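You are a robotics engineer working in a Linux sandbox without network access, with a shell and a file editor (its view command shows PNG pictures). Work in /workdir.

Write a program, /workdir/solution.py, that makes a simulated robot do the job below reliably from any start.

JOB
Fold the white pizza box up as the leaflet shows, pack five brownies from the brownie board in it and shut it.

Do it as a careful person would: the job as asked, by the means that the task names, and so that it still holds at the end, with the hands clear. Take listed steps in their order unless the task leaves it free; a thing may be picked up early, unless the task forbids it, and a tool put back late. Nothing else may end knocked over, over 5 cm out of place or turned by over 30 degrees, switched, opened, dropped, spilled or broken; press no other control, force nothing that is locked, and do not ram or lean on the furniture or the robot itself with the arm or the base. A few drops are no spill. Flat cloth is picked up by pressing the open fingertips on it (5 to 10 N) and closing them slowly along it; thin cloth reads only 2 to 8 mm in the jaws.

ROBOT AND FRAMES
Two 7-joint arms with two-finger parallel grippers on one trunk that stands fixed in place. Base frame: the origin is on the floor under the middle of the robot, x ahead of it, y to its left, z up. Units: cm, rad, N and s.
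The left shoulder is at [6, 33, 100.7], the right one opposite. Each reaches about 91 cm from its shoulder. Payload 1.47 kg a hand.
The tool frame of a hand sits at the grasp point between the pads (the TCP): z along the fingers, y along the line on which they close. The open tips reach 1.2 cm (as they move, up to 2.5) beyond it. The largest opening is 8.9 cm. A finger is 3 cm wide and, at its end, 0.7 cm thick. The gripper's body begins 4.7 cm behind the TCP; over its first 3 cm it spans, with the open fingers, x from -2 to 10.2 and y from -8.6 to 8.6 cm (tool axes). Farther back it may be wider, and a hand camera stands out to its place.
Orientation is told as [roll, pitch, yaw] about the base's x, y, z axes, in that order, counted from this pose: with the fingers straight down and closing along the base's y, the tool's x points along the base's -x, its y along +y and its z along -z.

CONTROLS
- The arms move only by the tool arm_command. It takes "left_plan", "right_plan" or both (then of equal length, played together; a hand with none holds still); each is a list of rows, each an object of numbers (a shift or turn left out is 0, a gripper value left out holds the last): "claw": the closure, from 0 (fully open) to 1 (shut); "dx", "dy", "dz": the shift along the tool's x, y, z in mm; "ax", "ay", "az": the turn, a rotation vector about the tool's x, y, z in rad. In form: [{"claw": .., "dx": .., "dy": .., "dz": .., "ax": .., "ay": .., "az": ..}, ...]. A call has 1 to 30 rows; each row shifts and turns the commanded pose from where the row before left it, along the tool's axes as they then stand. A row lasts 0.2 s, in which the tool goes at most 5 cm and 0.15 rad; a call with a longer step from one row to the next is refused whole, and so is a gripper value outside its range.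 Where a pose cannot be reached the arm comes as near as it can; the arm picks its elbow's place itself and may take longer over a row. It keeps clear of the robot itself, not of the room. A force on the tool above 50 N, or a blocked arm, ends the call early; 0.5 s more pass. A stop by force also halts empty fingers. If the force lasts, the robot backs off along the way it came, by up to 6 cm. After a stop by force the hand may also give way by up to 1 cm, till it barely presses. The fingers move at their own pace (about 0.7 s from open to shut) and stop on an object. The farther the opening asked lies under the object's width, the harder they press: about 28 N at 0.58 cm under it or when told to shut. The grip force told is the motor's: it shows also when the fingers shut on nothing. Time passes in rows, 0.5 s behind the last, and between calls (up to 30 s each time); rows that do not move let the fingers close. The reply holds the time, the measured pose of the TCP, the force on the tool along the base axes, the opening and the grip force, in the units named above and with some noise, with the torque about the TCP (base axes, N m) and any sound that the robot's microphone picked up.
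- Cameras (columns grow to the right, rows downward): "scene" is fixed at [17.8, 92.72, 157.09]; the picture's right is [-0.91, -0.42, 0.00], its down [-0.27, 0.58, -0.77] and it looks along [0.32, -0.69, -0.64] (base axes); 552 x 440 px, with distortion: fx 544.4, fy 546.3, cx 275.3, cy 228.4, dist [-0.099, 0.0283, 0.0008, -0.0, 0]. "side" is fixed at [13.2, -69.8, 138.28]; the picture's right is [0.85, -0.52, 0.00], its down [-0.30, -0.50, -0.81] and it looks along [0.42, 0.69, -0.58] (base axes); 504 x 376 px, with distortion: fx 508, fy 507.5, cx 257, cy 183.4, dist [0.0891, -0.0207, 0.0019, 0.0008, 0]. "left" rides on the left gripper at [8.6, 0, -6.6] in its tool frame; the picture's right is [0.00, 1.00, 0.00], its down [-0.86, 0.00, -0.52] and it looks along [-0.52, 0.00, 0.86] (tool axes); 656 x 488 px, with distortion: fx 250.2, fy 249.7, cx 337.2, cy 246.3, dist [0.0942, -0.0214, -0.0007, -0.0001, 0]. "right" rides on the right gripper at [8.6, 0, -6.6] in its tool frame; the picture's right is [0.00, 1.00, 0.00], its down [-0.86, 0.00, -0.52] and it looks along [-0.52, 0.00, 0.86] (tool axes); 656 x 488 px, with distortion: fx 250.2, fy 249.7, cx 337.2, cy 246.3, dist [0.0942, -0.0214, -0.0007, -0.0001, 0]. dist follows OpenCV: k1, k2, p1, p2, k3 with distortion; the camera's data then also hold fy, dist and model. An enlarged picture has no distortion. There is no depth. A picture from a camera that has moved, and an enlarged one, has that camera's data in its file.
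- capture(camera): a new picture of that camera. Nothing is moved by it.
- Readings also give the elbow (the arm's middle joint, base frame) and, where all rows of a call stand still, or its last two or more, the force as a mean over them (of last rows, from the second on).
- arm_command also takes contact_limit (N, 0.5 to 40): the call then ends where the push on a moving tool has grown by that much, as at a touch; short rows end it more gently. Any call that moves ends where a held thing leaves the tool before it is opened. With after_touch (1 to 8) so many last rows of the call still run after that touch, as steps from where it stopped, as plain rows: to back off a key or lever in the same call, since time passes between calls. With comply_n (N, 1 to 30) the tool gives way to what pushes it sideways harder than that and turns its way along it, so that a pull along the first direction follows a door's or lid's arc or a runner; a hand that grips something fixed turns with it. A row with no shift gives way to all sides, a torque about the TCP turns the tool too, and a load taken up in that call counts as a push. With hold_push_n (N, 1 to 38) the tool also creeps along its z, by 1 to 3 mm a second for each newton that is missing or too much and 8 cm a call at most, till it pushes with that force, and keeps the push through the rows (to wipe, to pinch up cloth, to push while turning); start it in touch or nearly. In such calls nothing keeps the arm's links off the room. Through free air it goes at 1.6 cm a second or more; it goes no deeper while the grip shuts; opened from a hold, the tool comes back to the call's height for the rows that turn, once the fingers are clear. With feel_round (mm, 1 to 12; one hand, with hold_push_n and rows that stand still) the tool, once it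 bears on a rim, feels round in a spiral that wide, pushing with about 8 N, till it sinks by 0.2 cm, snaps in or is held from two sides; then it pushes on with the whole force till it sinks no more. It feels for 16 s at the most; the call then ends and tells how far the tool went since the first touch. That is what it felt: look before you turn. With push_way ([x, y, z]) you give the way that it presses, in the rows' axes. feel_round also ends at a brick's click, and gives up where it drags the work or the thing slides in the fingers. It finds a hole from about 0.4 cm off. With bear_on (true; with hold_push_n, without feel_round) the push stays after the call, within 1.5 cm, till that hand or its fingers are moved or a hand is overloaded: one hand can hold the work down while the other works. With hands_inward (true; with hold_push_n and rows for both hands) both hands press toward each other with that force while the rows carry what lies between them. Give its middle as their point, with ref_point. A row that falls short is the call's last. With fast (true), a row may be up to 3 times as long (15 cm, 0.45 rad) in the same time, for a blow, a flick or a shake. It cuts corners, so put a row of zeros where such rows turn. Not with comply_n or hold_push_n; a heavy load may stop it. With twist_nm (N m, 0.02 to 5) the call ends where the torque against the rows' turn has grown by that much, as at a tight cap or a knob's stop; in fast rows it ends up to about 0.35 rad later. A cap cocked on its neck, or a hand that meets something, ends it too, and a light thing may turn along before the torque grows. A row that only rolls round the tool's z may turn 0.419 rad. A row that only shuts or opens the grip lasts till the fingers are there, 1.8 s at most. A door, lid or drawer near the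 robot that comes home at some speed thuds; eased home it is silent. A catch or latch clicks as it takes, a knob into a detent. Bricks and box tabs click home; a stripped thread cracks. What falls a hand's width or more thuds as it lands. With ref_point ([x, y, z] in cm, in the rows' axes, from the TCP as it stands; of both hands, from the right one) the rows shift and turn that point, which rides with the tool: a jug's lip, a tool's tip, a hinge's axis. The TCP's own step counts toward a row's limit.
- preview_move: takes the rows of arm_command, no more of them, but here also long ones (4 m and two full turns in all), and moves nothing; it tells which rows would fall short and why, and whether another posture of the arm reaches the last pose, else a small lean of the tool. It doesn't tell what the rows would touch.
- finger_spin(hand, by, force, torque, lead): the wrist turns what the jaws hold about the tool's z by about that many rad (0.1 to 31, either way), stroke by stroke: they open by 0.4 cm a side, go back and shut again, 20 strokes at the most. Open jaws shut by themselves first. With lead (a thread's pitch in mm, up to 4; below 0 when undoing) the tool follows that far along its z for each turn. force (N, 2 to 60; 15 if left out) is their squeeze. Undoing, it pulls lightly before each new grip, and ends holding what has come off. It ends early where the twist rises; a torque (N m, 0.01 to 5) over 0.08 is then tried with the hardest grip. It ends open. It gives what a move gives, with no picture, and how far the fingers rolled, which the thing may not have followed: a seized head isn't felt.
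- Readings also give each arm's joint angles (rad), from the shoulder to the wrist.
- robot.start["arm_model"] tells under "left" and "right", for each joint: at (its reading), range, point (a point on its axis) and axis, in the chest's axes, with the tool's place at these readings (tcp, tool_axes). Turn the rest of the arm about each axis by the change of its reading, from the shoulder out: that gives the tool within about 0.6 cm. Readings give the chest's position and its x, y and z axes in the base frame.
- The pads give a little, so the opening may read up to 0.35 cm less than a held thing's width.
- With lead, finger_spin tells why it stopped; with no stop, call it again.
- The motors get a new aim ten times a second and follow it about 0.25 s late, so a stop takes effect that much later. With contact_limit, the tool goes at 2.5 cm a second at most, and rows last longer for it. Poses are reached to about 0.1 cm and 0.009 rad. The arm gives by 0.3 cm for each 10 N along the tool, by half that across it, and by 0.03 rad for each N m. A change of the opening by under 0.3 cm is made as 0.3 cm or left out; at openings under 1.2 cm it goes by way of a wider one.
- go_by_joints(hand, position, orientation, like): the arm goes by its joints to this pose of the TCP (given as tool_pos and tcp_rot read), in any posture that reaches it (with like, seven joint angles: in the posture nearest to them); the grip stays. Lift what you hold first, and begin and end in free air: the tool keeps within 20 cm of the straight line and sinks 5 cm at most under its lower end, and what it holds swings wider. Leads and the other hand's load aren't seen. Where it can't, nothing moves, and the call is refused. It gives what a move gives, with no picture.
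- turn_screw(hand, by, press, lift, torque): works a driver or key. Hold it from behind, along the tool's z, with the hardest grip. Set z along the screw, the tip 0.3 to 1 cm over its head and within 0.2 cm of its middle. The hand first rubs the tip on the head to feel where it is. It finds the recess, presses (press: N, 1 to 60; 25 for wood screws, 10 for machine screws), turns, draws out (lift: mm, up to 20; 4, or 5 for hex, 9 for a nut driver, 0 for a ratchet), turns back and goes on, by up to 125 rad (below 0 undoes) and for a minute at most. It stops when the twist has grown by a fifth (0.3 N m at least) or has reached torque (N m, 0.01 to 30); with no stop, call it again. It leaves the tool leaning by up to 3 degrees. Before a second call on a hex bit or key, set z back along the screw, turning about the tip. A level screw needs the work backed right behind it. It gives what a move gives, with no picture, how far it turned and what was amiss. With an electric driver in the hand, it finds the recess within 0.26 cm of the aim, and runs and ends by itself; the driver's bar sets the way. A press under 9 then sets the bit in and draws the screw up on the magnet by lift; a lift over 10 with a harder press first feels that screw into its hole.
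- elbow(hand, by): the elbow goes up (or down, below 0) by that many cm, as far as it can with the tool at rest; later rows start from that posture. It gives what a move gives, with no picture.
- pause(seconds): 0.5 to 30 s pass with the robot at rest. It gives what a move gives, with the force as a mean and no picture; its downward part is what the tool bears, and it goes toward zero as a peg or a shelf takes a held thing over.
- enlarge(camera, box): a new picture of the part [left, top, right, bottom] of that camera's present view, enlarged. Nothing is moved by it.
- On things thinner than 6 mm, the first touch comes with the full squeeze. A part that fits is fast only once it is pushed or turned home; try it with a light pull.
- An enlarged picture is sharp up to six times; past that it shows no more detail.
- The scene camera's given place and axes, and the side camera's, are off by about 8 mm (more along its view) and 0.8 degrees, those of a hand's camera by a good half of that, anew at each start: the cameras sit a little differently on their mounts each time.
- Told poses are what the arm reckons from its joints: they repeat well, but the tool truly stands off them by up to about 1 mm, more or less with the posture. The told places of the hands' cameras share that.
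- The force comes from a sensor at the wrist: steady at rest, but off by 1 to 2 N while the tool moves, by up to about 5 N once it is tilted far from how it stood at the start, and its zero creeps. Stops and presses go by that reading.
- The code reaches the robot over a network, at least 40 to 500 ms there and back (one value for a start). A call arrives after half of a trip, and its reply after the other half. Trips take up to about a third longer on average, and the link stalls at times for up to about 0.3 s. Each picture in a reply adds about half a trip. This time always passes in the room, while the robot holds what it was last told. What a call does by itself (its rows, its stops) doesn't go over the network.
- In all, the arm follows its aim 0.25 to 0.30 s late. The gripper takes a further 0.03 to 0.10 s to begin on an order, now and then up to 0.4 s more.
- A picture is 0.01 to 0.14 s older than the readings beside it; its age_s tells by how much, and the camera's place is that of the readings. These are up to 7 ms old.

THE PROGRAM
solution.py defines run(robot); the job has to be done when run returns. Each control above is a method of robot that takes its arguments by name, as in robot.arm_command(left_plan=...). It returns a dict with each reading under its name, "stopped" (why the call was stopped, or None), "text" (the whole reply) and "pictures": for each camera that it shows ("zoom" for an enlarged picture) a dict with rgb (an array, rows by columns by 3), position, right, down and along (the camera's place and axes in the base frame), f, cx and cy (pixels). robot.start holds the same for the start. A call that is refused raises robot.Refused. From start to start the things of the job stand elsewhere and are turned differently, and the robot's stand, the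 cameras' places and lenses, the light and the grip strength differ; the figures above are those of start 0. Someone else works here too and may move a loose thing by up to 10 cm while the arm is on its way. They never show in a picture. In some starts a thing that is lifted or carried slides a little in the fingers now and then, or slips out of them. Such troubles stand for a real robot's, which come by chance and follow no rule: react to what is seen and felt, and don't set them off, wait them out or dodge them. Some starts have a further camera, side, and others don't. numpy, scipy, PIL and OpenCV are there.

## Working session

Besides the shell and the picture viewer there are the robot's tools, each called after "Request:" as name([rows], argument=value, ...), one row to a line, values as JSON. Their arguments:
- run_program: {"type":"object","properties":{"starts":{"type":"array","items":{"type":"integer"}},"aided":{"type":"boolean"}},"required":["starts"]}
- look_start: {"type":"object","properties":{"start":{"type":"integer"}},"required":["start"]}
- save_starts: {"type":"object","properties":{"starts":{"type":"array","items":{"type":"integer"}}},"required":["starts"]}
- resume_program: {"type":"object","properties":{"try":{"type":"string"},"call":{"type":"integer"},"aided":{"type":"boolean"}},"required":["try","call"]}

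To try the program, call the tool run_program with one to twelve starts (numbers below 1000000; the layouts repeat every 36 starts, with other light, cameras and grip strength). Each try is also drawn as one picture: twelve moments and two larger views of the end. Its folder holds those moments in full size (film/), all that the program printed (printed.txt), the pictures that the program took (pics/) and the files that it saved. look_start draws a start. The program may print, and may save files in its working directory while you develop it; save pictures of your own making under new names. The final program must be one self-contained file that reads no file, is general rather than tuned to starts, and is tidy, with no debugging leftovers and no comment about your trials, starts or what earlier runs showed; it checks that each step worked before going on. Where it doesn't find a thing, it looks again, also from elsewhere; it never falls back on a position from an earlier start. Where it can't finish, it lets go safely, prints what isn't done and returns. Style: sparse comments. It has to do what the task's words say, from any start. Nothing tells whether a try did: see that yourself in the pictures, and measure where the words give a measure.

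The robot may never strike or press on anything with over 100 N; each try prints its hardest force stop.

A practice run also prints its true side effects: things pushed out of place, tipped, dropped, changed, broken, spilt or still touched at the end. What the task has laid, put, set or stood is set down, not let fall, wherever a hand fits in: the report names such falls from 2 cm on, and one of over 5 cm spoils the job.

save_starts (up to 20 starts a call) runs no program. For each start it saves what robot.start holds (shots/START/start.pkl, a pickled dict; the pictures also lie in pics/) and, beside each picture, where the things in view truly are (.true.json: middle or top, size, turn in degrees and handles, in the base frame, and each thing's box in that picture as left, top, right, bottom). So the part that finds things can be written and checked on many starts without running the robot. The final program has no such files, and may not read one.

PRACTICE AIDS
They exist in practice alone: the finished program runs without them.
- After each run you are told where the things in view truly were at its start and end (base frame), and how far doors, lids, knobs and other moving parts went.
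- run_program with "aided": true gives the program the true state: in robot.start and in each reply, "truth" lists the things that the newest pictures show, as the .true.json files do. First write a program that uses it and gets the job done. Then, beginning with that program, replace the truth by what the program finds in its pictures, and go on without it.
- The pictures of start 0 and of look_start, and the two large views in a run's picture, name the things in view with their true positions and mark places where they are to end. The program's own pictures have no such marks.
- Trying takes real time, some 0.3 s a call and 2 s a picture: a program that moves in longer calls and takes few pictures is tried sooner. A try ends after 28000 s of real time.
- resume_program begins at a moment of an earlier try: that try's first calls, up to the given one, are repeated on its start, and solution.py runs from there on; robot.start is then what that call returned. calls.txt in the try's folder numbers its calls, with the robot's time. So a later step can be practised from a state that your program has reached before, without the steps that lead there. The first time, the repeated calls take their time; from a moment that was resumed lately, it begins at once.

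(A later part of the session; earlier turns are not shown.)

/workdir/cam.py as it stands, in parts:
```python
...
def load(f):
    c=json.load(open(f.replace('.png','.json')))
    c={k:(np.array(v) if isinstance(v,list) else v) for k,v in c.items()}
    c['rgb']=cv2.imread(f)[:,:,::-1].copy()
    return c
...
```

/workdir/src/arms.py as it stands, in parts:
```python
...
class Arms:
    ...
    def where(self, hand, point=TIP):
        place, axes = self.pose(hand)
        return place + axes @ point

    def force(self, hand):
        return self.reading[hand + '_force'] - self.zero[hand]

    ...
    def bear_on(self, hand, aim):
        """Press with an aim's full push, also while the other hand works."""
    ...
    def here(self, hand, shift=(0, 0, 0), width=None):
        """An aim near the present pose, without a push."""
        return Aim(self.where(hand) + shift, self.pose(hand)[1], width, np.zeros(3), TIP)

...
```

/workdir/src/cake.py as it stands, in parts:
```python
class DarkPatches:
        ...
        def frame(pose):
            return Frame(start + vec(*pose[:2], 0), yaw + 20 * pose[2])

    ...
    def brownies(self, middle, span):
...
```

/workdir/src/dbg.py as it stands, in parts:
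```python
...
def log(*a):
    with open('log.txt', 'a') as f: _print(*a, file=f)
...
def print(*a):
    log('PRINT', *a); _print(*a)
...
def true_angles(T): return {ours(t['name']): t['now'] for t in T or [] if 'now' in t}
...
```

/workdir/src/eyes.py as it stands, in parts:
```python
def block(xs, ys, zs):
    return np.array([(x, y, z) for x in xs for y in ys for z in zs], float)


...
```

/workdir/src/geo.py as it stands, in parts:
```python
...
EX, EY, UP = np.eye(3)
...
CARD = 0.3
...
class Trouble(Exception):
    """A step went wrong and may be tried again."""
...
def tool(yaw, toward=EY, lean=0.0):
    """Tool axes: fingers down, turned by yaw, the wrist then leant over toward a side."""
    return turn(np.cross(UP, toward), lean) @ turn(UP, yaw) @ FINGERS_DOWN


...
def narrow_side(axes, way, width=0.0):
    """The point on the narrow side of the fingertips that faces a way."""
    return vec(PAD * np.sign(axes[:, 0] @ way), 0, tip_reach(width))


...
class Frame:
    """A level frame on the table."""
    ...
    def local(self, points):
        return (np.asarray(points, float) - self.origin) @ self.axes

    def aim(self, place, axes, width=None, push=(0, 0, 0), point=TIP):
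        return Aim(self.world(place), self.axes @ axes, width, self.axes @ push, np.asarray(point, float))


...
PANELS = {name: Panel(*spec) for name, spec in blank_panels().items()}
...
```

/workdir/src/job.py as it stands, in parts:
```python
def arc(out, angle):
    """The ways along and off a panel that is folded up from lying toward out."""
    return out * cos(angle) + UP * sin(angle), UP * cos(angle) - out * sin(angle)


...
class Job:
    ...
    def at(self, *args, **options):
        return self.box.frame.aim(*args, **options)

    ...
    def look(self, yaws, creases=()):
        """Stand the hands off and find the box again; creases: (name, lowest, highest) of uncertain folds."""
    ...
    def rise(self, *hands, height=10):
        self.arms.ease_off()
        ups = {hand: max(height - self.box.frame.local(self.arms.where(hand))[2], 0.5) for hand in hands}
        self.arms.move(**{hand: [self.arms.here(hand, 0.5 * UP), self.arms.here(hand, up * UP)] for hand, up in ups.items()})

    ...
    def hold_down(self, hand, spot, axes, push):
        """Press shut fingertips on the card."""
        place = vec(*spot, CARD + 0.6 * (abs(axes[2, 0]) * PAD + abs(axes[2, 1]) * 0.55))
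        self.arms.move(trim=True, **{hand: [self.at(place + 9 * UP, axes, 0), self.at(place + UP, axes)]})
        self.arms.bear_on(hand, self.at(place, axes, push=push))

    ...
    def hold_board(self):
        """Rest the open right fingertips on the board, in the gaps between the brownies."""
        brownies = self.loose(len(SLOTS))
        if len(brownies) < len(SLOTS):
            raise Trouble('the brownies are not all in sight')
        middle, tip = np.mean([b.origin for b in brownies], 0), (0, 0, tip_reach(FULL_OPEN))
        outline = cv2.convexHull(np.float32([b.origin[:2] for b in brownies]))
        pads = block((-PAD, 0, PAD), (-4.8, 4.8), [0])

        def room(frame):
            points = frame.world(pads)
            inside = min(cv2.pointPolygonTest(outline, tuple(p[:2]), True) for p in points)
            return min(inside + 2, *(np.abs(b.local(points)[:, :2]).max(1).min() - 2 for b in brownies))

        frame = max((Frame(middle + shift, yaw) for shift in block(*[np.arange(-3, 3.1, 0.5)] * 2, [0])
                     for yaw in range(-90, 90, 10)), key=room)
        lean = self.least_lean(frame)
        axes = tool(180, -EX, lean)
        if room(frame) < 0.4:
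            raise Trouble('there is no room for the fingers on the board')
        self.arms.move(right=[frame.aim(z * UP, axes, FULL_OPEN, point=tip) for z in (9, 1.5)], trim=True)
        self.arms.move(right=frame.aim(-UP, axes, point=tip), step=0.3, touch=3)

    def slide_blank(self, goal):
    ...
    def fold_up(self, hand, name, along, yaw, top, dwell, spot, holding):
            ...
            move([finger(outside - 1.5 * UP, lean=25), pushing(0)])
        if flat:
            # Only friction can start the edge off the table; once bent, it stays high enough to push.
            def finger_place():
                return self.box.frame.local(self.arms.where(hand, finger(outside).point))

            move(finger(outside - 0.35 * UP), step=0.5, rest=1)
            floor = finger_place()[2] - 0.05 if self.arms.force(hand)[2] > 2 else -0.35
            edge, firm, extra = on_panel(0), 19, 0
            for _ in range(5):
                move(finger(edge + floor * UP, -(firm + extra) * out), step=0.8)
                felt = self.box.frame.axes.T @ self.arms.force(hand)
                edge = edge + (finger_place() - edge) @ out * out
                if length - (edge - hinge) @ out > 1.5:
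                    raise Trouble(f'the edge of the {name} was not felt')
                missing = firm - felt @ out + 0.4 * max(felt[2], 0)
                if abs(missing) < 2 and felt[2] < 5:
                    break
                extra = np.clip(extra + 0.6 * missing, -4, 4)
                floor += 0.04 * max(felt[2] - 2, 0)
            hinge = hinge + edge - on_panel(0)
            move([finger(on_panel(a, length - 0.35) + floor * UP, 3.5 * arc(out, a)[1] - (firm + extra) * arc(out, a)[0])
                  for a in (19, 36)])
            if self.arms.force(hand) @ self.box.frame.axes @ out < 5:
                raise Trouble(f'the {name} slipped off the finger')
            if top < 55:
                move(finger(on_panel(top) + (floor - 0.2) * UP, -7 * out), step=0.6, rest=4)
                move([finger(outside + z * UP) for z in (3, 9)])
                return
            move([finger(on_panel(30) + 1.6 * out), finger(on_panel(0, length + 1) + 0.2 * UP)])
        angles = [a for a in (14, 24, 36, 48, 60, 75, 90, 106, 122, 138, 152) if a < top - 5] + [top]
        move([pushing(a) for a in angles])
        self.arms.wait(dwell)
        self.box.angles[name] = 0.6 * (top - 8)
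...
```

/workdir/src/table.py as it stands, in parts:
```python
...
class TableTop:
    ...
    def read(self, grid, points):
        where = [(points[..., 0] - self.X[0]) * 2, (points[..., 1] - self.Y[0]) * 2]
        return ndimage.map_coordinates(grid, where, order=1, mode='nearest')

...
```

```bash
cd /workdir && ls runs/066_start0 | grep -v snap | head -20; grep -rl "sale" runs/066_start0/*.txt shots/0 2>/dev/null | head; python3 -c "
import json,glob
n=set()
for f in glob.glob('shots/*/pics/*.true.json')+glob.glob('shots/*/*.true.json'):
    d=json.load(open(f))
    for t in (d if isinstance(d,list) else d.get('things',[])):
        n.add(t['name'])
print(sorted(n))"
```

```text
calls.txt
film
film.png
log.txt
pics
printed.txt
solution.py
state.pkl
views.pkl
['brownie', 'brownie board', 'white pizza box', 'white pizza box back wall', 'white pizza box front wall', 'white pizza box inner wall', 'white pizza box inside', 'white pizza box left back ear', 'white pizza box left front ear', 'white pizza box left lid wing', 'white pizza box left side', 'white pizza box lid', 'white pizza box lid flap', 'white pizza box right back ear', 'white pizza box right front ear', 'white pizza box right lid wing', 'white pizza box right side', 'white pizza box wall top']
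```

View /workdir/runs/070_start12/film.png

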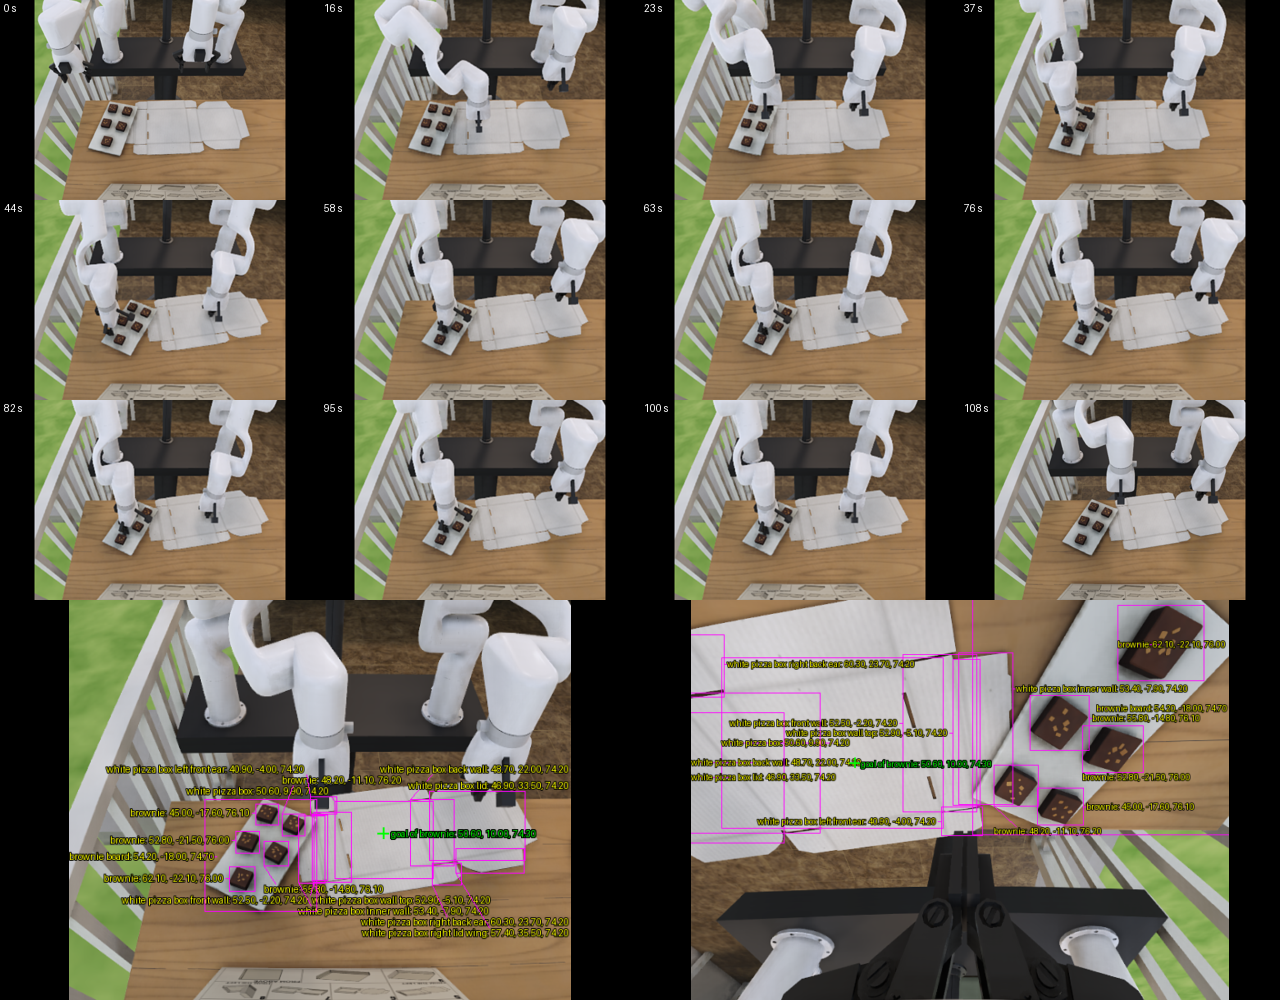

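```bash
cd /workdir && ./T 070 4 11 200 | grep -B4 PRINT | grep -v "^--" ; echo; ./T 070 31 11 200 | grep -B4 -E "PRINT|nW=[23]. " | grep -v "^--"; echo; ./T 070 14 3 200 | grep -B5 -E "PRINT" ; echo; ./T 070 0 3 200 | grep -B7 -E "PRINT"; echo; ./T 070 5 1 200 | grep -B7 PRINT
```

```text
[217] 457 l(-15.41 25.56 -0.11) F(-3 1 9) w0.00 |r F(7 -1 26)  
[218] 459 l(-14.35 25.49 -0.10) F(-18 0 3) w0.00 |r F(7 -1 26)  
[219] 460 l(-14.19 25.57 -0.07) F(-19 3 2) w0.00 |r F(8 -1 26)  
[220] 461 l(-12.08 25.45 2.26) F(-0 0 0) w0.00 |r F(10 -1 25)  
PRINT fold the near wing up: the near wing slipped off the finger
[231] 484 l(-15.43 25.44 0.55) F(0 -0 0) w0.00 |r F(6 -2 26)   El[9,34,130,0.6,-0.1,-0.5]
[232] 486 l(-15.30 25.55 -0.10) F(-2 1 6) w0.00 |r F(6 -1 26)  
[233] 487 l(-14.38 25.52 -0.02) F(-18 1 0) w0.00 |r F(8 0 25)  
[234] 489 l(-12.29 25.44 2.31) F(0 0 -0) w0.00 |r F(9 0 25)  
PRINT fold the near wing up: the near wing slipped off the finger
[245] 513 l(-15.41 25.51 0.76) F(0 -0 0) w0.00 |r F(6 -3 27)   El[9,34,130,0.7,-0.1,-0.5]
[246] 515 l(-15.29 25.48 -0.11) F(-2 -1 8) w0.00 |r F(6 -3 27)  
[247] 516 l(-14.38 25.49 -0.09) F(-19 1 3) w0.00 |r F(7 -2 26)  
[248] 518 l(-12.30 25.47 2.23) F(0 0 -0) w0.00 |r F(10 -0 25)  
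PRINT fold the near wing up: the near wing slipped off the finger
[259] 540 l(-15.36 25.48 0.66) F(0 1 -0) w0.00 |r F(7 -2 26)   El[9,34,130,0.7,-0.1,-0.6]
[260] 542 l(-15.40 25.54 -0.11) F(-3 1 7) w0.00 |r F(8 -2 25)  
[261] 544 l(-14.39 25.56 -0.07) F(-18 0 -0) w0.00 |r F(9 -1 24)  
[262] 545 l(-12.35 25.51 2.30) F(-0 -1 -0) w0.00 |r F(10 -1 24)  
PRINT fold the near wing up: the near wing slipped off the finger
[264] 548 l(-12.36 25.52 2.28) F(-0 -1 -0) w0.00 r(3.86 22.04 2.38) F(-0 -0 -0) w0.00  
[265] 551 l(-12.35 25.58 14.01) F(-0 -1 -0) w0.00 r(3.84 22.00 13.91) F(0 -0 -0) w0.00   El[1,40,129,0.7,-0.4,-0.5]
[266] 554 l(-2.85 16.15 16.97) F(-0 -0 -0) w0.00 r(3.04 -14.95 16.93) F(0 0 -0) w0.00   El[10,32,130,0.7,-0.0,-0.4] Er[14,-27,129,1.0,0.2,-0.6]
  LOOK True 256/314 1.1s at [50.31  0.8  74.01] -2.4 true ([50.3, 0.8, 74.2], -2.0) fbe=89 ffe=90 fs=90 flap=46 fw=90 iw=91!97 nbe=92 nfe=90 ns=89 wt=98!82
PRINT Stopped: could not fold the near wing up. Not done: near wing up, far wing up, back wall up, pack five brownies, shut the lid

[183] 345 l(-15.31 25.45 0.84) F(0 -0 0) w0.00 |r F(4 -5 26)   El[8,36,130,0.5,-0.1,-0.6]
[184] 346 l(-15.32 25.48 -0.11) F(-4 -2 9) w0.00 |r F(5 -4 25)  
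[185] 348 l(-13.08 25.57 0.35) F(-0 0 -0) w0.00 |r F(4 -5 26)  
[186] 349 l(-11.48 25.59 0.46) F(-0 -0 -0) w0.00 |r F(4 -4 26)  
PRINT fold the near wing up: the edge of the near wing was not felt
[198] 371 l(-15.34 25.53 -0.11) F(-4 -0 9) w0.00 |r F(5 -2 25)  
[199] 372 l(-14.27 25.62 -0.04) F(-17 1 3) w0.00 |r F(8 -1 24)  
[200] 373 l(-14.08 25.66 -0.05) F(-20 1 4) w0.00 |r F(9 -0 23)  
[201] 374 l(-11.96 25.55 2.30) F(1 0 -0) w0.00 |r F(9 -1 24)  
PRINT fold the near wing up: the near wing slipped off the finger
[213] 397 l(-15.40 25.46 -0.11) F(-3 0 7) w0.00 |r F(5 -3 25)  
[214] 398 l(-14.30 25.61 -0.07) F(-17 1 3) w0.00 |r F(7 -1 24)  
[215] 399 l(-14.21 25.66 -0.04) F(-18 2 2) w0.00 |r F(8 -1 23)  
[216] 400 l(-12.25 25.55 2.26) F(-0 0 0) w0.00 |r F(9 -1 23)  
PRINT fold the near wing up: the near wing slipped off the finger
[226] 419 bear_on give 3.97 l(-12.98 29.96 13.98) F(-0 -0 -0) w0.00 r(3.06 22.05 0.43) F(4 -6 26) w0.00
[227] 422 l(-15.46 25.48 0.72) F(-0 -0 0) w0.00 |r F(4 -6 26)   El[8,36,130,0.5,-0.1,-0.7]
[228] 423 l(-15.34 25.43 -0.10) F(-5 -3 11) w0.00 |r F(4 -5 26)  
[229] 425 l(-14.29 25.67 -0.12) F(-19 2 4) w0.00 |r F(8 -1 24)  
[230] 426 l(-13.55 25.76 1.73) F(-20 4 2) w0.00 |r F(11 -0 23) nW=25 

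[45] 89 bear_on give 2.08 l(13.03 8.16 13.03) F(0 0 -0) w0.00 r(-5.02 -1.02 0.36) F(-9 1 32) w0.00
[46] 92 l(16.67 1.68 0.55) F(-0 -0 -1) w0.00 |r F(-9 1 32)   El[29,23,116,0.4,0.8,-0.1]
[47] 93 l(16.68 1.47 -0.04) F(-2 1 5) w0.00 |r F(-9 1 32)  
[48] 95 l(15.74 1.34 -0.05) F(19 1 1) w0.00 |r F(-10 0 33)  
[49] 96 l(13.10 1.16 1.44) F(0 0 1) w0.00 |r F(-12 -2 35) fs=5 
PRINT fold the far side up: the far side slipped off the finger

[49] 88 r(-4.98 -0.96 1.35) F(-1 -0 0) w0.00   Er[19,-23,125,0.5,0.4,0.3]
[50] 90 r(-4.92 -1.04 0.40) F(-4 1 16) w0.00  
[51] 92 bear_on give 2.00 l(12.99 8.10 12.99) F(0 0 0) w0.00 r(-4.91 -1.04 0.40) F(-9 0 33) w0.00
[52] 95 l(16.69 1.51 0.67) F(0 0 0) w0.00 |r F(-9 0 34)   El[27,24,120,0.4,0.7,-0.1]
[53] 97 l(16.63 1.45 -0.01) F(-2 0 6) w0.00 |r F(-9 1 33)  
[54] 98 l(15.81 1.39 -0.01) F(18 -0 2) w0.00 |r F(-9 0 33)  
[55] 99 l(15.32 1.48 1.07) F(-0 -1 -0) w0.00  stopped in row 2 (right hand): the force on the tool passed its limit at 50 N (the reading
PRINT fold the far side up: stopped in row 2 (right hand): the force on the tool passed its limit at 50 N (the readings are from after the stop)

[23] 43 l(9.35 24.98 0.23) F(-7 -10 27) w0.00   El[20,32,127,-0.0,0.3,0.3]
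[24] 44 l(-0.02 10.00 10.10) F(-0 0 -0) w0.00 r(14.65 -43.93 9.95) F(0 0 -0) w8.89   El[14,32,130,-0.1,0.1,0.3]
[25] 47 l(2.99 17.00 17.08) F(0 -0 0) w0.00 r(3.08 -15.10 16.96) F(0 -0 -0) w0.00   Er[17,-27,128,0.5,0.3,0.0]
  LOOK True 237/250 0.8s at [51.58  9.62 73.98] 15.3 true ([51.6, 9.6, 74.2], 15.0) 
  COVERED 0.0
[28] 51 l(-1.94 30.98 1.26) F(-0 -0 0) w0.00 r(-1.96 -9.08 1.01) F(0 0 0) w0.00   Er[23,-22,122,0.5,0.6,0.1]
[29] 52 l(-0.66 31.20 0.27) F(-0 -0 1) w0.00 r(-2.91 -8.74 0.28) F(0 0 0) w0.00  stopped in row 5 (left hand): the force on the tool passed its limit at 50 N (the readings
PRINT move the box to a free place: stopped in row 5 (left hand): the force on the tool passed its limit at 50 N (the readings are from after the stop)
```

```bash
cd /workdir && cat > src/patch.py <<'E'

def trial(self, hand, name, along, yaw, spot, holding, angles, firm=19, step=4.5, together=False):
    panel, out = PANELS[name], PANELS[name].out
    hinge = panel.crease + along * np.abs(np.cross(out, UP))
    length = ((panel.corners - hinge) @ out).max()
    axes = tool(yaw)
    def finger(place, push=(0, 0, 0)): return self.at(place, axes, 0, push, narrow_side(axes, -out))
    def move(aims, **o): self.arms.move(**{hand: aims}, **o)
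    def on_panel(angle, radius=length):
        way, normal = arc(out, angle); return hinge + radius * way - CARD / 2 * normal
    def finger_place(): return self.box.frame.local(self.arms.where(hand, finger(outside).point))
    outside = on_panel(0, length + 0.9)
    log('TRIAL', name, angles, firm, step, together)
    self.hold_down('right', spot, holding, 9 * out - 33 * UP)
    move([finger(outside + 7.5 * UP), finger(outside + 0.7 * UP)], trim=True)
    move(finger(outside - 0.35 * UP), step=0.5, rest=1)
    floor = finger_place()[2] - 0.05 if self.arms.force(hand)[2] > 2 else -0.35
    edge = on_panel(0)
    move([finger(edge + (floor-.1) * UP, -3*out), finger(edge + floor * UP, -firm * out)], step=0.8)
    edge = edge + (finger_place() - edge) @ out * out
    hinge = hinge + edge - on_panel(0)
    aims = [finger(on_panel(a) + floor * UP, 1.5 * UP - firm * out) for a in angles]
    for a in ([aims] if together else aims):
        move(a, step=step); log('    angle', true_angles(self.arms.reading['truth']).get(name))
    move([finger(on_panel(20) + 1.6 * out), finger(on_panel(0, length + 1) + 8 * UP)])
    self.rise('right')
def exp(self):
    self.arms.move(left=self.at((-13, 8, 13), tool(0)), right=self.at((5, -7, 11), tool(180, -EY, 35)))
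    trial(self, 'left', 'near side', 0, 0, (5, -1), tool(180, -EY, 35), (2, 4, 6, 9, 12, 16, 22))
    self.look((20, 180), [('near side', 0, 30)])
    self.arms.move(left=self.at((-13, 30, 14), tool(0)), right=self.at((3, 14, 12), tool(180, -EY, 32)))
    trial(self, 'left', 'near wing', 25.5, 0, (3, 19), tool(180, -EY, 32), (2, 4, 6, 9, 12, 16, 22))
    self.look((20, 180), [('near wing', 0, 30)])
    self.arms.move(left=self.at((13, 8, 13), tool(0)), right=self.at((-5, -7, 11), tool(180, -EY, 35)))
    trial(self, 'left', 'far side', 1.5, 0, (-5, -1), tool(180, -EY, 35), (2, 4, 6, 9, 12, 16, 22))
    raise SystemExit
Job.fold_side = lambda s, side: exp(s)
E
./M from=070_start4:2
```

```text
resume 070_start4 call 21
Tue Dec 29 07:26:07 2026
```

Request:
resume_program(try="070_start4", call=21, aided=true)

```text
start 4: the program ran to its end; ended at 139 s after 57 calls; force stops 0; side effects: none; picture: runs/071_start4/film.png
truly, at the start (base frame, cm): white pizza box middle [49.7, 8.9, 74.2], turned -5.0 degrees; brownie middle [58.6, -36.3, 75.9], turned 85.0 degrees; white pizza box inside top [49.7, 9.0, 74.3], turned -5.0 degrees; brownie middle [50.1, -35.8, 75.9], turned 83.0 degrees; brownie middle [59.0, -28.9, 75.9], turned 92.0 degrees; brownie middle [41.8, -31.6, 75.9], turned 87.0 degrees; brownie middle [50.5, -28.4, 75.9], turned 89.0 degrees; white pizza box front wall middle [48.5, -3.3, 74.2], turned to 0.0 degrees (shut 90.0, open 0.0); white pizza box wall top middle [48.3, -6.2, 74.2], turned to 0.0 degrees (shut 90.0, open 0.0); white pizza box left side middle [38.0, 9.9, 74.2], turned to -0.0 degrees (shut 90.0, open 0.0); white pizza box left front ear middle [36.9, -2.3, 74.2], turned to 0.0 degrees (shut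 90.0, open 0.0); white pizza box inner wall middle [48.0, -9.0, 74.1], turned to 0.0 degrees (shut 90.0, open 0.0); white pizza box right side middle [61.3, 7.8, 74.2], turned to -0.0 degrees (shut 90.0, open 0.0); white pizza box right front ear middle [60.2, -4.4, 74.2], turned to 0.0 degrees (shut 90.0, open 0.0); white pizza box back wall middle [50.8, 21.0, 74.2], turned to -0.1 degrees (shut 90.0, open 0.0); white pizza box left back ear middle [39.1, 22.1, 74.2], turned to -0.0 degrees (shut 90.0, open 0.0)
truly, at the end (base frame, cm): white pizza box middle [50.6, 9.9, 74.2], turned -2.0 degrees; brownie middle [58.6, -36.3, 75.9], turned 85.0 degrees; white pizza box inside top [50.6, 10.0, 74.3], turned -2.0 degrees; brownie middle [50.1, -35.8, 75.9], turned 83.0 degrees; brownie middle [59.0, -28.9, 75.9], turned 92.0 degrees; brownie middle [41.8, -31.6, 75.9], turned 87.0 degrees; brownie middle [50.5, -28.4, 75.9], turned 89.0 degrees; white pizza box right side middle [62.3, 9.5, 74.4], turned to 4.9 degrees (shut 90.0, open 0.0); white pizza box left side middle [38.9, 10.2, 74.4], turned to 4.7 degrees (shut 90.0, open 0.0); white pizza box right back ear middle [62.6, 21.7, 74.4], turned to 0.0 degrees (shut 90.0, open 0.0); white pizza box front wall middle [50.2, -2.4, 74.2], turned to 0.0 degrees (shut 90.0, open 0.0); white pizza box left front ear middle [38.5, -2.0, 74.4], turned to 0.0 degrees (shut 90.0, open 0.0); white pizza box right front ear middle [61.9, -2.8, 74.4], turned to 0.0 degrees (shut 90.0, open 0.0); box leaflet middle [86.0, 9.3, 87.3], turned -102.0 degrees; white pizza box back wall middle [51.0, 22.1, 74.2], turned to 0.0 degrees (shut 90.0, open 0.0); white pizza box wall top middle [50.1, -5.2, 74.2], turned to -0.0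 degrees (shut 90.0, open 0.0)
truly, parts that move: white pizza box front wall turns from 90 (shut) to 0 (open) degrees: 0 at the start, 0 to 0 on the way, 0 at the end; white pizza box wall top turns from 90 (shut) to 0 (open) degrees: 0 at the start, 0 to 0 on the way, -0 at the end; white pizza box left side turns from 90 (shut) to 0 (open) degrees: -0 at the start, -0 to 21.8 on the way, 4.7 at the end; white pizza box left front ear turns from 90 (shut) to 0 (open) degrees: 0 at the start, 0 to 0 on the way, 0 at the end; white pizza box inner wall turns from 90 (shut) to 0 (open) degrees: 0 at the start, 0 to 0 on the way, -0 at the end; white pizza box right side turns from 90 (shut) to 0 (open) degrees: -0 at the start, -0 to 21.3 on the way, 4.9 at the end; white pizza box right front ear turns from 90 (shut) to 0 (open) degrees: 0 at the start, 0 to 0 on the way, 0 at the end; white pizza box back wall turns from 90 (shut) to 0 (open) degrees: -0.1 at the start, -0.1 to 0 on the way, 0 at the end
```

```bash
cd /workdir && cat runs/071*/log.txt | cut -c1-130 | awk '/angle/{printf "%s\n",$0; next}{printf "\n%s",$0}' | grep -v '^$'
```

```text
== 2 near side up call 21 robot 40s real 41s
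[22] 46 l(-13.02 7.93 12.94) F(-0 -0 0) w0.00 r(5.01 -6.96 11.09) F(0 -0 -0) w0.00   El[3,34,130,0.4,-0.3,0.1] Er[22,-28,125,0.3,0
TRIAL near side (2, 4, 6, 9, 12, 16, 22) 19 4.5 False
[23] 48 r(4.97 -0.93 1.55) F(0 0 -0) w0.00   Er[27,-24,120,0.4,0.7,0.3]
[24] 50 r(4.99 -0.95 0.37) F(6 -1 18) w0.00  
[25] 53 bear_on give 3.18 l(-13.03 7.93 12.96) F(-0 -0 0) w0.00 r(4.98 -0.95 0.38) F(7 -1 30) w0.00
[26] 56 l(-16.63 -0.04 0.66) F(-0 -0 0) w0.00 |r F(7 -1 30)   El[12,29,130,0.5,0.1,0.2]
[27] 57 l(-16.60 0.00 -0.11) F(-2 2 8) w0.00 |r F(8 -1 30)  
[28] 59 l(-15.72 -0.03 -0.11) F(-20 2 4) w0.00 |r F(8 -1 30)  
[29] 60 l(-15.69 0.00 -0.07) F(-20 1 -0) w0.00 |r F(8 -0 30)      angle 0.5
[30] 62 l(-15.66 0.02 0.13) F(-19 0 -1) w0.00 |r F(9 -1 29) ns=3     angle 2.9
[31] 63 l(-15.63 0.02 0.32) F(-19 1 -1) w0.00 |r F(8 -0 30) ns=5     angle 4.9
[32] 64 l(-15.59 0.06 0.60) F(-18 0 -1) w0.00 |r F(9 -0 30) ns=8     angle 7.9
[33] 65 l(-15.54 0.05 0.86) F(-18 0 -1) w0.00 |r F(9 -0 29) ns=11     angle 10.9
[34] 66 l(-15.49 0.07 1.20) F(-18 1 -1) w0.00 |r F(9 -0 29) ns=15     angle 14.7
[35] 67 l(-15.29 0.06 1.78) F(-18 2 1) w0.00 |r F(9 -0 29) ns=22     angle 21.8
[36] 69 l(-16.77 0.04 7.97) F(-0 -0 0) w0.00 |r F(9 -1 30) ns=5  El[6,32,130,0.5,-0.2,0.2]
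[37] 71 ease_off l(-16.64 0.05 7.97) F(-0 0 -0) w0.00 r(6.04 -0.87 2.37) F(0 0 0) w0.00
[38] 72 r(6.06 -0.91 10.01) F(-0 -0 0) w0.00  
[39] 75 l(-2.79 15.84 16.95) F(-0 -0 0) w0.00 r(3.07 -15.02 16.98) F(0 -0 0) w0.00   Er[17,-26,127,0.6,0.3,-0.1]
  LOOK True 225/236 0.6s at [50.64  9.87 74.01] -1.2 true ([50.7, 9.9, 74.2], -1.0) ns=4
[42] 80 l(-12.86 29.93 13.98) F(0 0 -0) w0.00 r(3.10 13.92 12.04) F(0 -0 0) w0.00   El[-1,35,130,0.0,-0.4,-0.3] Er[24,-18,119,0.6,
TRIAL near wing (2, 4, 6, 9, 12, 16, 22) 19 4.5 False
[43] 83 r(2.98 19.03 1.48) F(-0 -0 0) w0.00   Er[27,-14,110,0.7,1.1,0.2]
[44] 85 r(3.00 19.00 0.35) F(5 -0 18) w0.00  
[45] 88 bear_on give 3.94 l(-12.88 29.90 14.01) F(0 0 -0) w0.00 r(2.99 18.99 0.33) F(6 -1 24) w0.00
[46] 90 l(-15.39 25.44 0.73) F(-0 -0 0) w0.00 |r F(6 -1 24)   El[8,34,130,0.2,-0.1,-0.3]
[47] 91 l(-15.34 25.53 -0.08) F(-1 -0 6) w0.00 |r F(7 -1 24)  
[48] 93 l(-14.17 25.63 -0.06) F(-15 4 -0) w0.00 |r F(7 -2 25)  
[49] 94 l(-13.93 25.70 0.10) F(-17 5 -1) w0.00 |r F(8 -2 24) nW=3     angle 3.0
[50] 95 l(-13.92 25.71 0.25) F(-17 4 -1) w0.00 |r F(8 -2 24)      angle 4.9
[51] 96 l(-13.91 25.72 0.39) F(-16 4 -1) w0.00 |r F(9 -2 24) nW=7     angle 6.7
[52] 98 l(-13.88 25.70 0.62) F(-16 4 -1) w0.00 |r F(9 -2 24) nW=10     angle 9.8
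[53] 99 l(-13.82 25.73 0.84) F(-15 4 -2) w0.00 |r F(8 -2 24) nW=13     angle 12.7
[54] 100 l(-13.76 25.70 1.17) F(-15 4 -2) w0.00 |r F(9 -2 24) nW=17     angle 17.4
[55] 102 l(-12.58 25.67 2.21) F(-0 -0 -0) w0.00 |r F(8 -2 24) nW=3     angle 2.6
[56] 103 l(-15.26 25.56 7.97) F(0 -0 -0) w0.00 |r F(8 -2 24)   El[0,35,130,0.1,-0.4,-0.2]
[57] 105 ease_off l(-15.24 25.56 7.94) F(0 -0 -0) w0.00 r(3.91 19.10 2.44) F(0 0 -0) w0.00
[58] 107 r(3.79 19.12 9.76) F(0 0 -1) w0.00  
[59] 110 l(-2.83 15.95 17.00) F(-1 0 -0) w0.00 r(2.95 -14.93 17.00) F(-0 0 -0) w0.00   El[8,33,130,0.2,-0.1,-0.1] Er[17,-26,127,0.
  LOOK True 220/232 0.5s at [50.53  9.79 74.01] -2.1 true ([50.6, 9.8, 74.2], -2.0) ns=5 nW=3
[62] 114 l(13.06 7.98 12.88) F(0 -0 -0) w0.00 r(-5.01 -6.96 11.05) F(-0 0 -0) w0.00   El[24,28,124,0.2,0.5,0.0]
TRIAL far side (2, 4, 6, 9, 12, 16, 22) 19 4.5 False
[63] 116 r(-5.05 -0.96 1.43) F(-0 0 0) w0.00   Er[21,-23,124,0.5,0.5,0.2]
[64] 117 r(-4.96 -1.06 0.36) F(-3 1 15) w0.00  
[65] 120 bear_on give 2.13 l(12.90 8.04 12.92) F(0 -0 -0) w0.00 r(-4.95 -1.07 0.37) F(-9 1 32) w0.00
[66] 122 l(16.53 1.52 0.64) F(0 -0 -0) w0.00 |r F(-9 1 32)   El[30,25,116,0.3,0.9,0.1]
[67] 124 l(16.68 1.51 -0.13) F(-1 1 3) w0.00 |r F(-9 1 32)  
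[68] 125 l(15.77 1.50 -0.14) F(18 1 1) w0.00 |r F(-9 0 32)  
[69] 126 l(15.76 1.53 -0.02) F(19 1 -0) w0.00 |r F(-10 0 32)      angle 1.1
[70] 128 l(15.73 1.53 0.05) F(17 1 -1) w0.00 |r F(-9 1 33) fs=2     angle 2.3
[71] 129 l(15.71 1.57 0.26) F(17 1 -1) w0.00 |r F(-10 0 32) fs=4     angle 4.4
[72] 130 l(15.67 1.57 0.50) F(17 1 -1) w0.00 |r F(-10 0 32) fs=7     angle 7.2
[73] 131 l(15.61 1.55 0.77) F(17 1 -1) w0.00 |r F(-10 0 33) fs=10     angle 10.1
[74] 132 l(15.54 1.60 1.14) F(18 2 -1) w0.00 |r F(-10 1 32) fs=15     angle 14.8
[75] 133 l(15.37 1.58 1.70) F(16 2 0) w0.00 |r F(-9 0 33) fs=21     angle 21.3
[76] 135 l(16.77 1.53 8.00) F(-0 0 0) w0.00 |r F(-10 0 33) fs=5 
[77] 137 ease_off l(16.81 1.54 7.96) F(-0 0 0) w0.00 r(-5.14 0.09 3.25) F(0 -0 -0) w0.00
[78] 138 r(-5.15 0.05 10.00) F(0 0 -1) w0.00  
== end call 78 robot 138s real 196s
```

```bash
cd /workdir && rm src/patch.py && cat sub.py && cat > /tmp/e.py <<'E'
import sys; sys.path.insert(0,'/workdir')
from sub import *
s=open('src/job.py').read()
a=s.index("            edge, firm, extra = on_panel(0), 19, 0\n"); b=s.index("            if top < 55:")
s=s[:a]+'''            edge, firm, extra = on_panel(0), 20, 0
            move(finger(edge + (floor - 0.1) * UP, -3 * out), step=0.8)
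            for _ in range(5):
                move(finger(edge + floor * UP, -(firm + extra) * out), step=0.8)
                felt = self.box.frame.axes.T @ self.arms.force(hand)
                edge = edge + (finger_place() - edge) @ out * out
                if length - (edge - hinge) @ out > 1.5:
                    raise Trouble(f'the edge of the {name} was not felt')
                missing = firm - felt @ out + 0.4 * max(felt[2], 0)
                if abs(missing) < 3 and felt[2] < 5:
                    break
                extra = np.clip(extra + 0.6 * missing, -4, 4)
                floor += 0.04 * max(felt[2] - 2, 0)
            hinge = hinge + edge - on_panel(0)
            for angle in (5, 12, 20, 31):
                way, normal = arc(out, angle)
                move(finger(on_panel(angle) + floor * UP, min(angle / 2, 5.5) * normal - (firm + extra) * way), step=0.25)
                thrust = self.arms.force(hand) @ self.box.frame.axes @ way
                if thrust < 5:
                    raise Trouble(f'the {name} slipped off the finger')
                extra = np.clip(extra + firm - thrust, -6, 12)
'''+s[b:]
s=s.replace('''        frame = max((Frame(middle + shift, yaw) for shift in block(*[np.arange(-3, 3.1, 0.5)] * 2, [0])
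                     for yaw in range(-90, 90, 10)), key=room)
''','''        places = middle + block(*[np.arange(-4, 4.1, 0.5)] * 2, [0])
        frame = max((Frame(place, yaw) for place in places for yaw in range(-90, 90, 10)),
                    key=lambda f: min(room(f), 1.2) + 0.1 * np.linalg.norm(f.origin - self.box.frame.origin))
''')
s=s.replace('''        self.arms.move(right=frame.aim(-UP, axes, point=tip), step=0.3, touch=3)
''','''        if not self.arms.move(right=frame.aim(-UP, axes, point=tip), step=0.3, touch=3):
            raise Trouble('the board was not felt')
        self.arms.bear_on('right', self.arms.here('right')._replace(push=-8 * UP))
''')
s=s.replace('"""Rest the open right fingertips on the board, in the gaps between the brownies."""','"""Press the open right fingertips on the board, in gaps between the brownies and away from the blank."""')
open('src/job.py','w').write(s)
E
python3 /tmp/e.py && ./M last=7
```

```text
def sub(f,a,b,n=1):
    f='/workdir/src/'+f+'.py'; s=open(f).read(); assert s.count(a)>=1,(f,a); open(f,'w').write(s.replace(a,b) if n==0 else s.replace(a,b,n))
def cut(f,start,end,new):
    f='/workdir/src/'+f+'.py'; s=open(f).read(); i=s.index(start); j=s.index(end,i) if end else len(s); open(f,'w').write(s[:i]+new+s[j:])
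Tue Dec 29 07:31:54 2026
```

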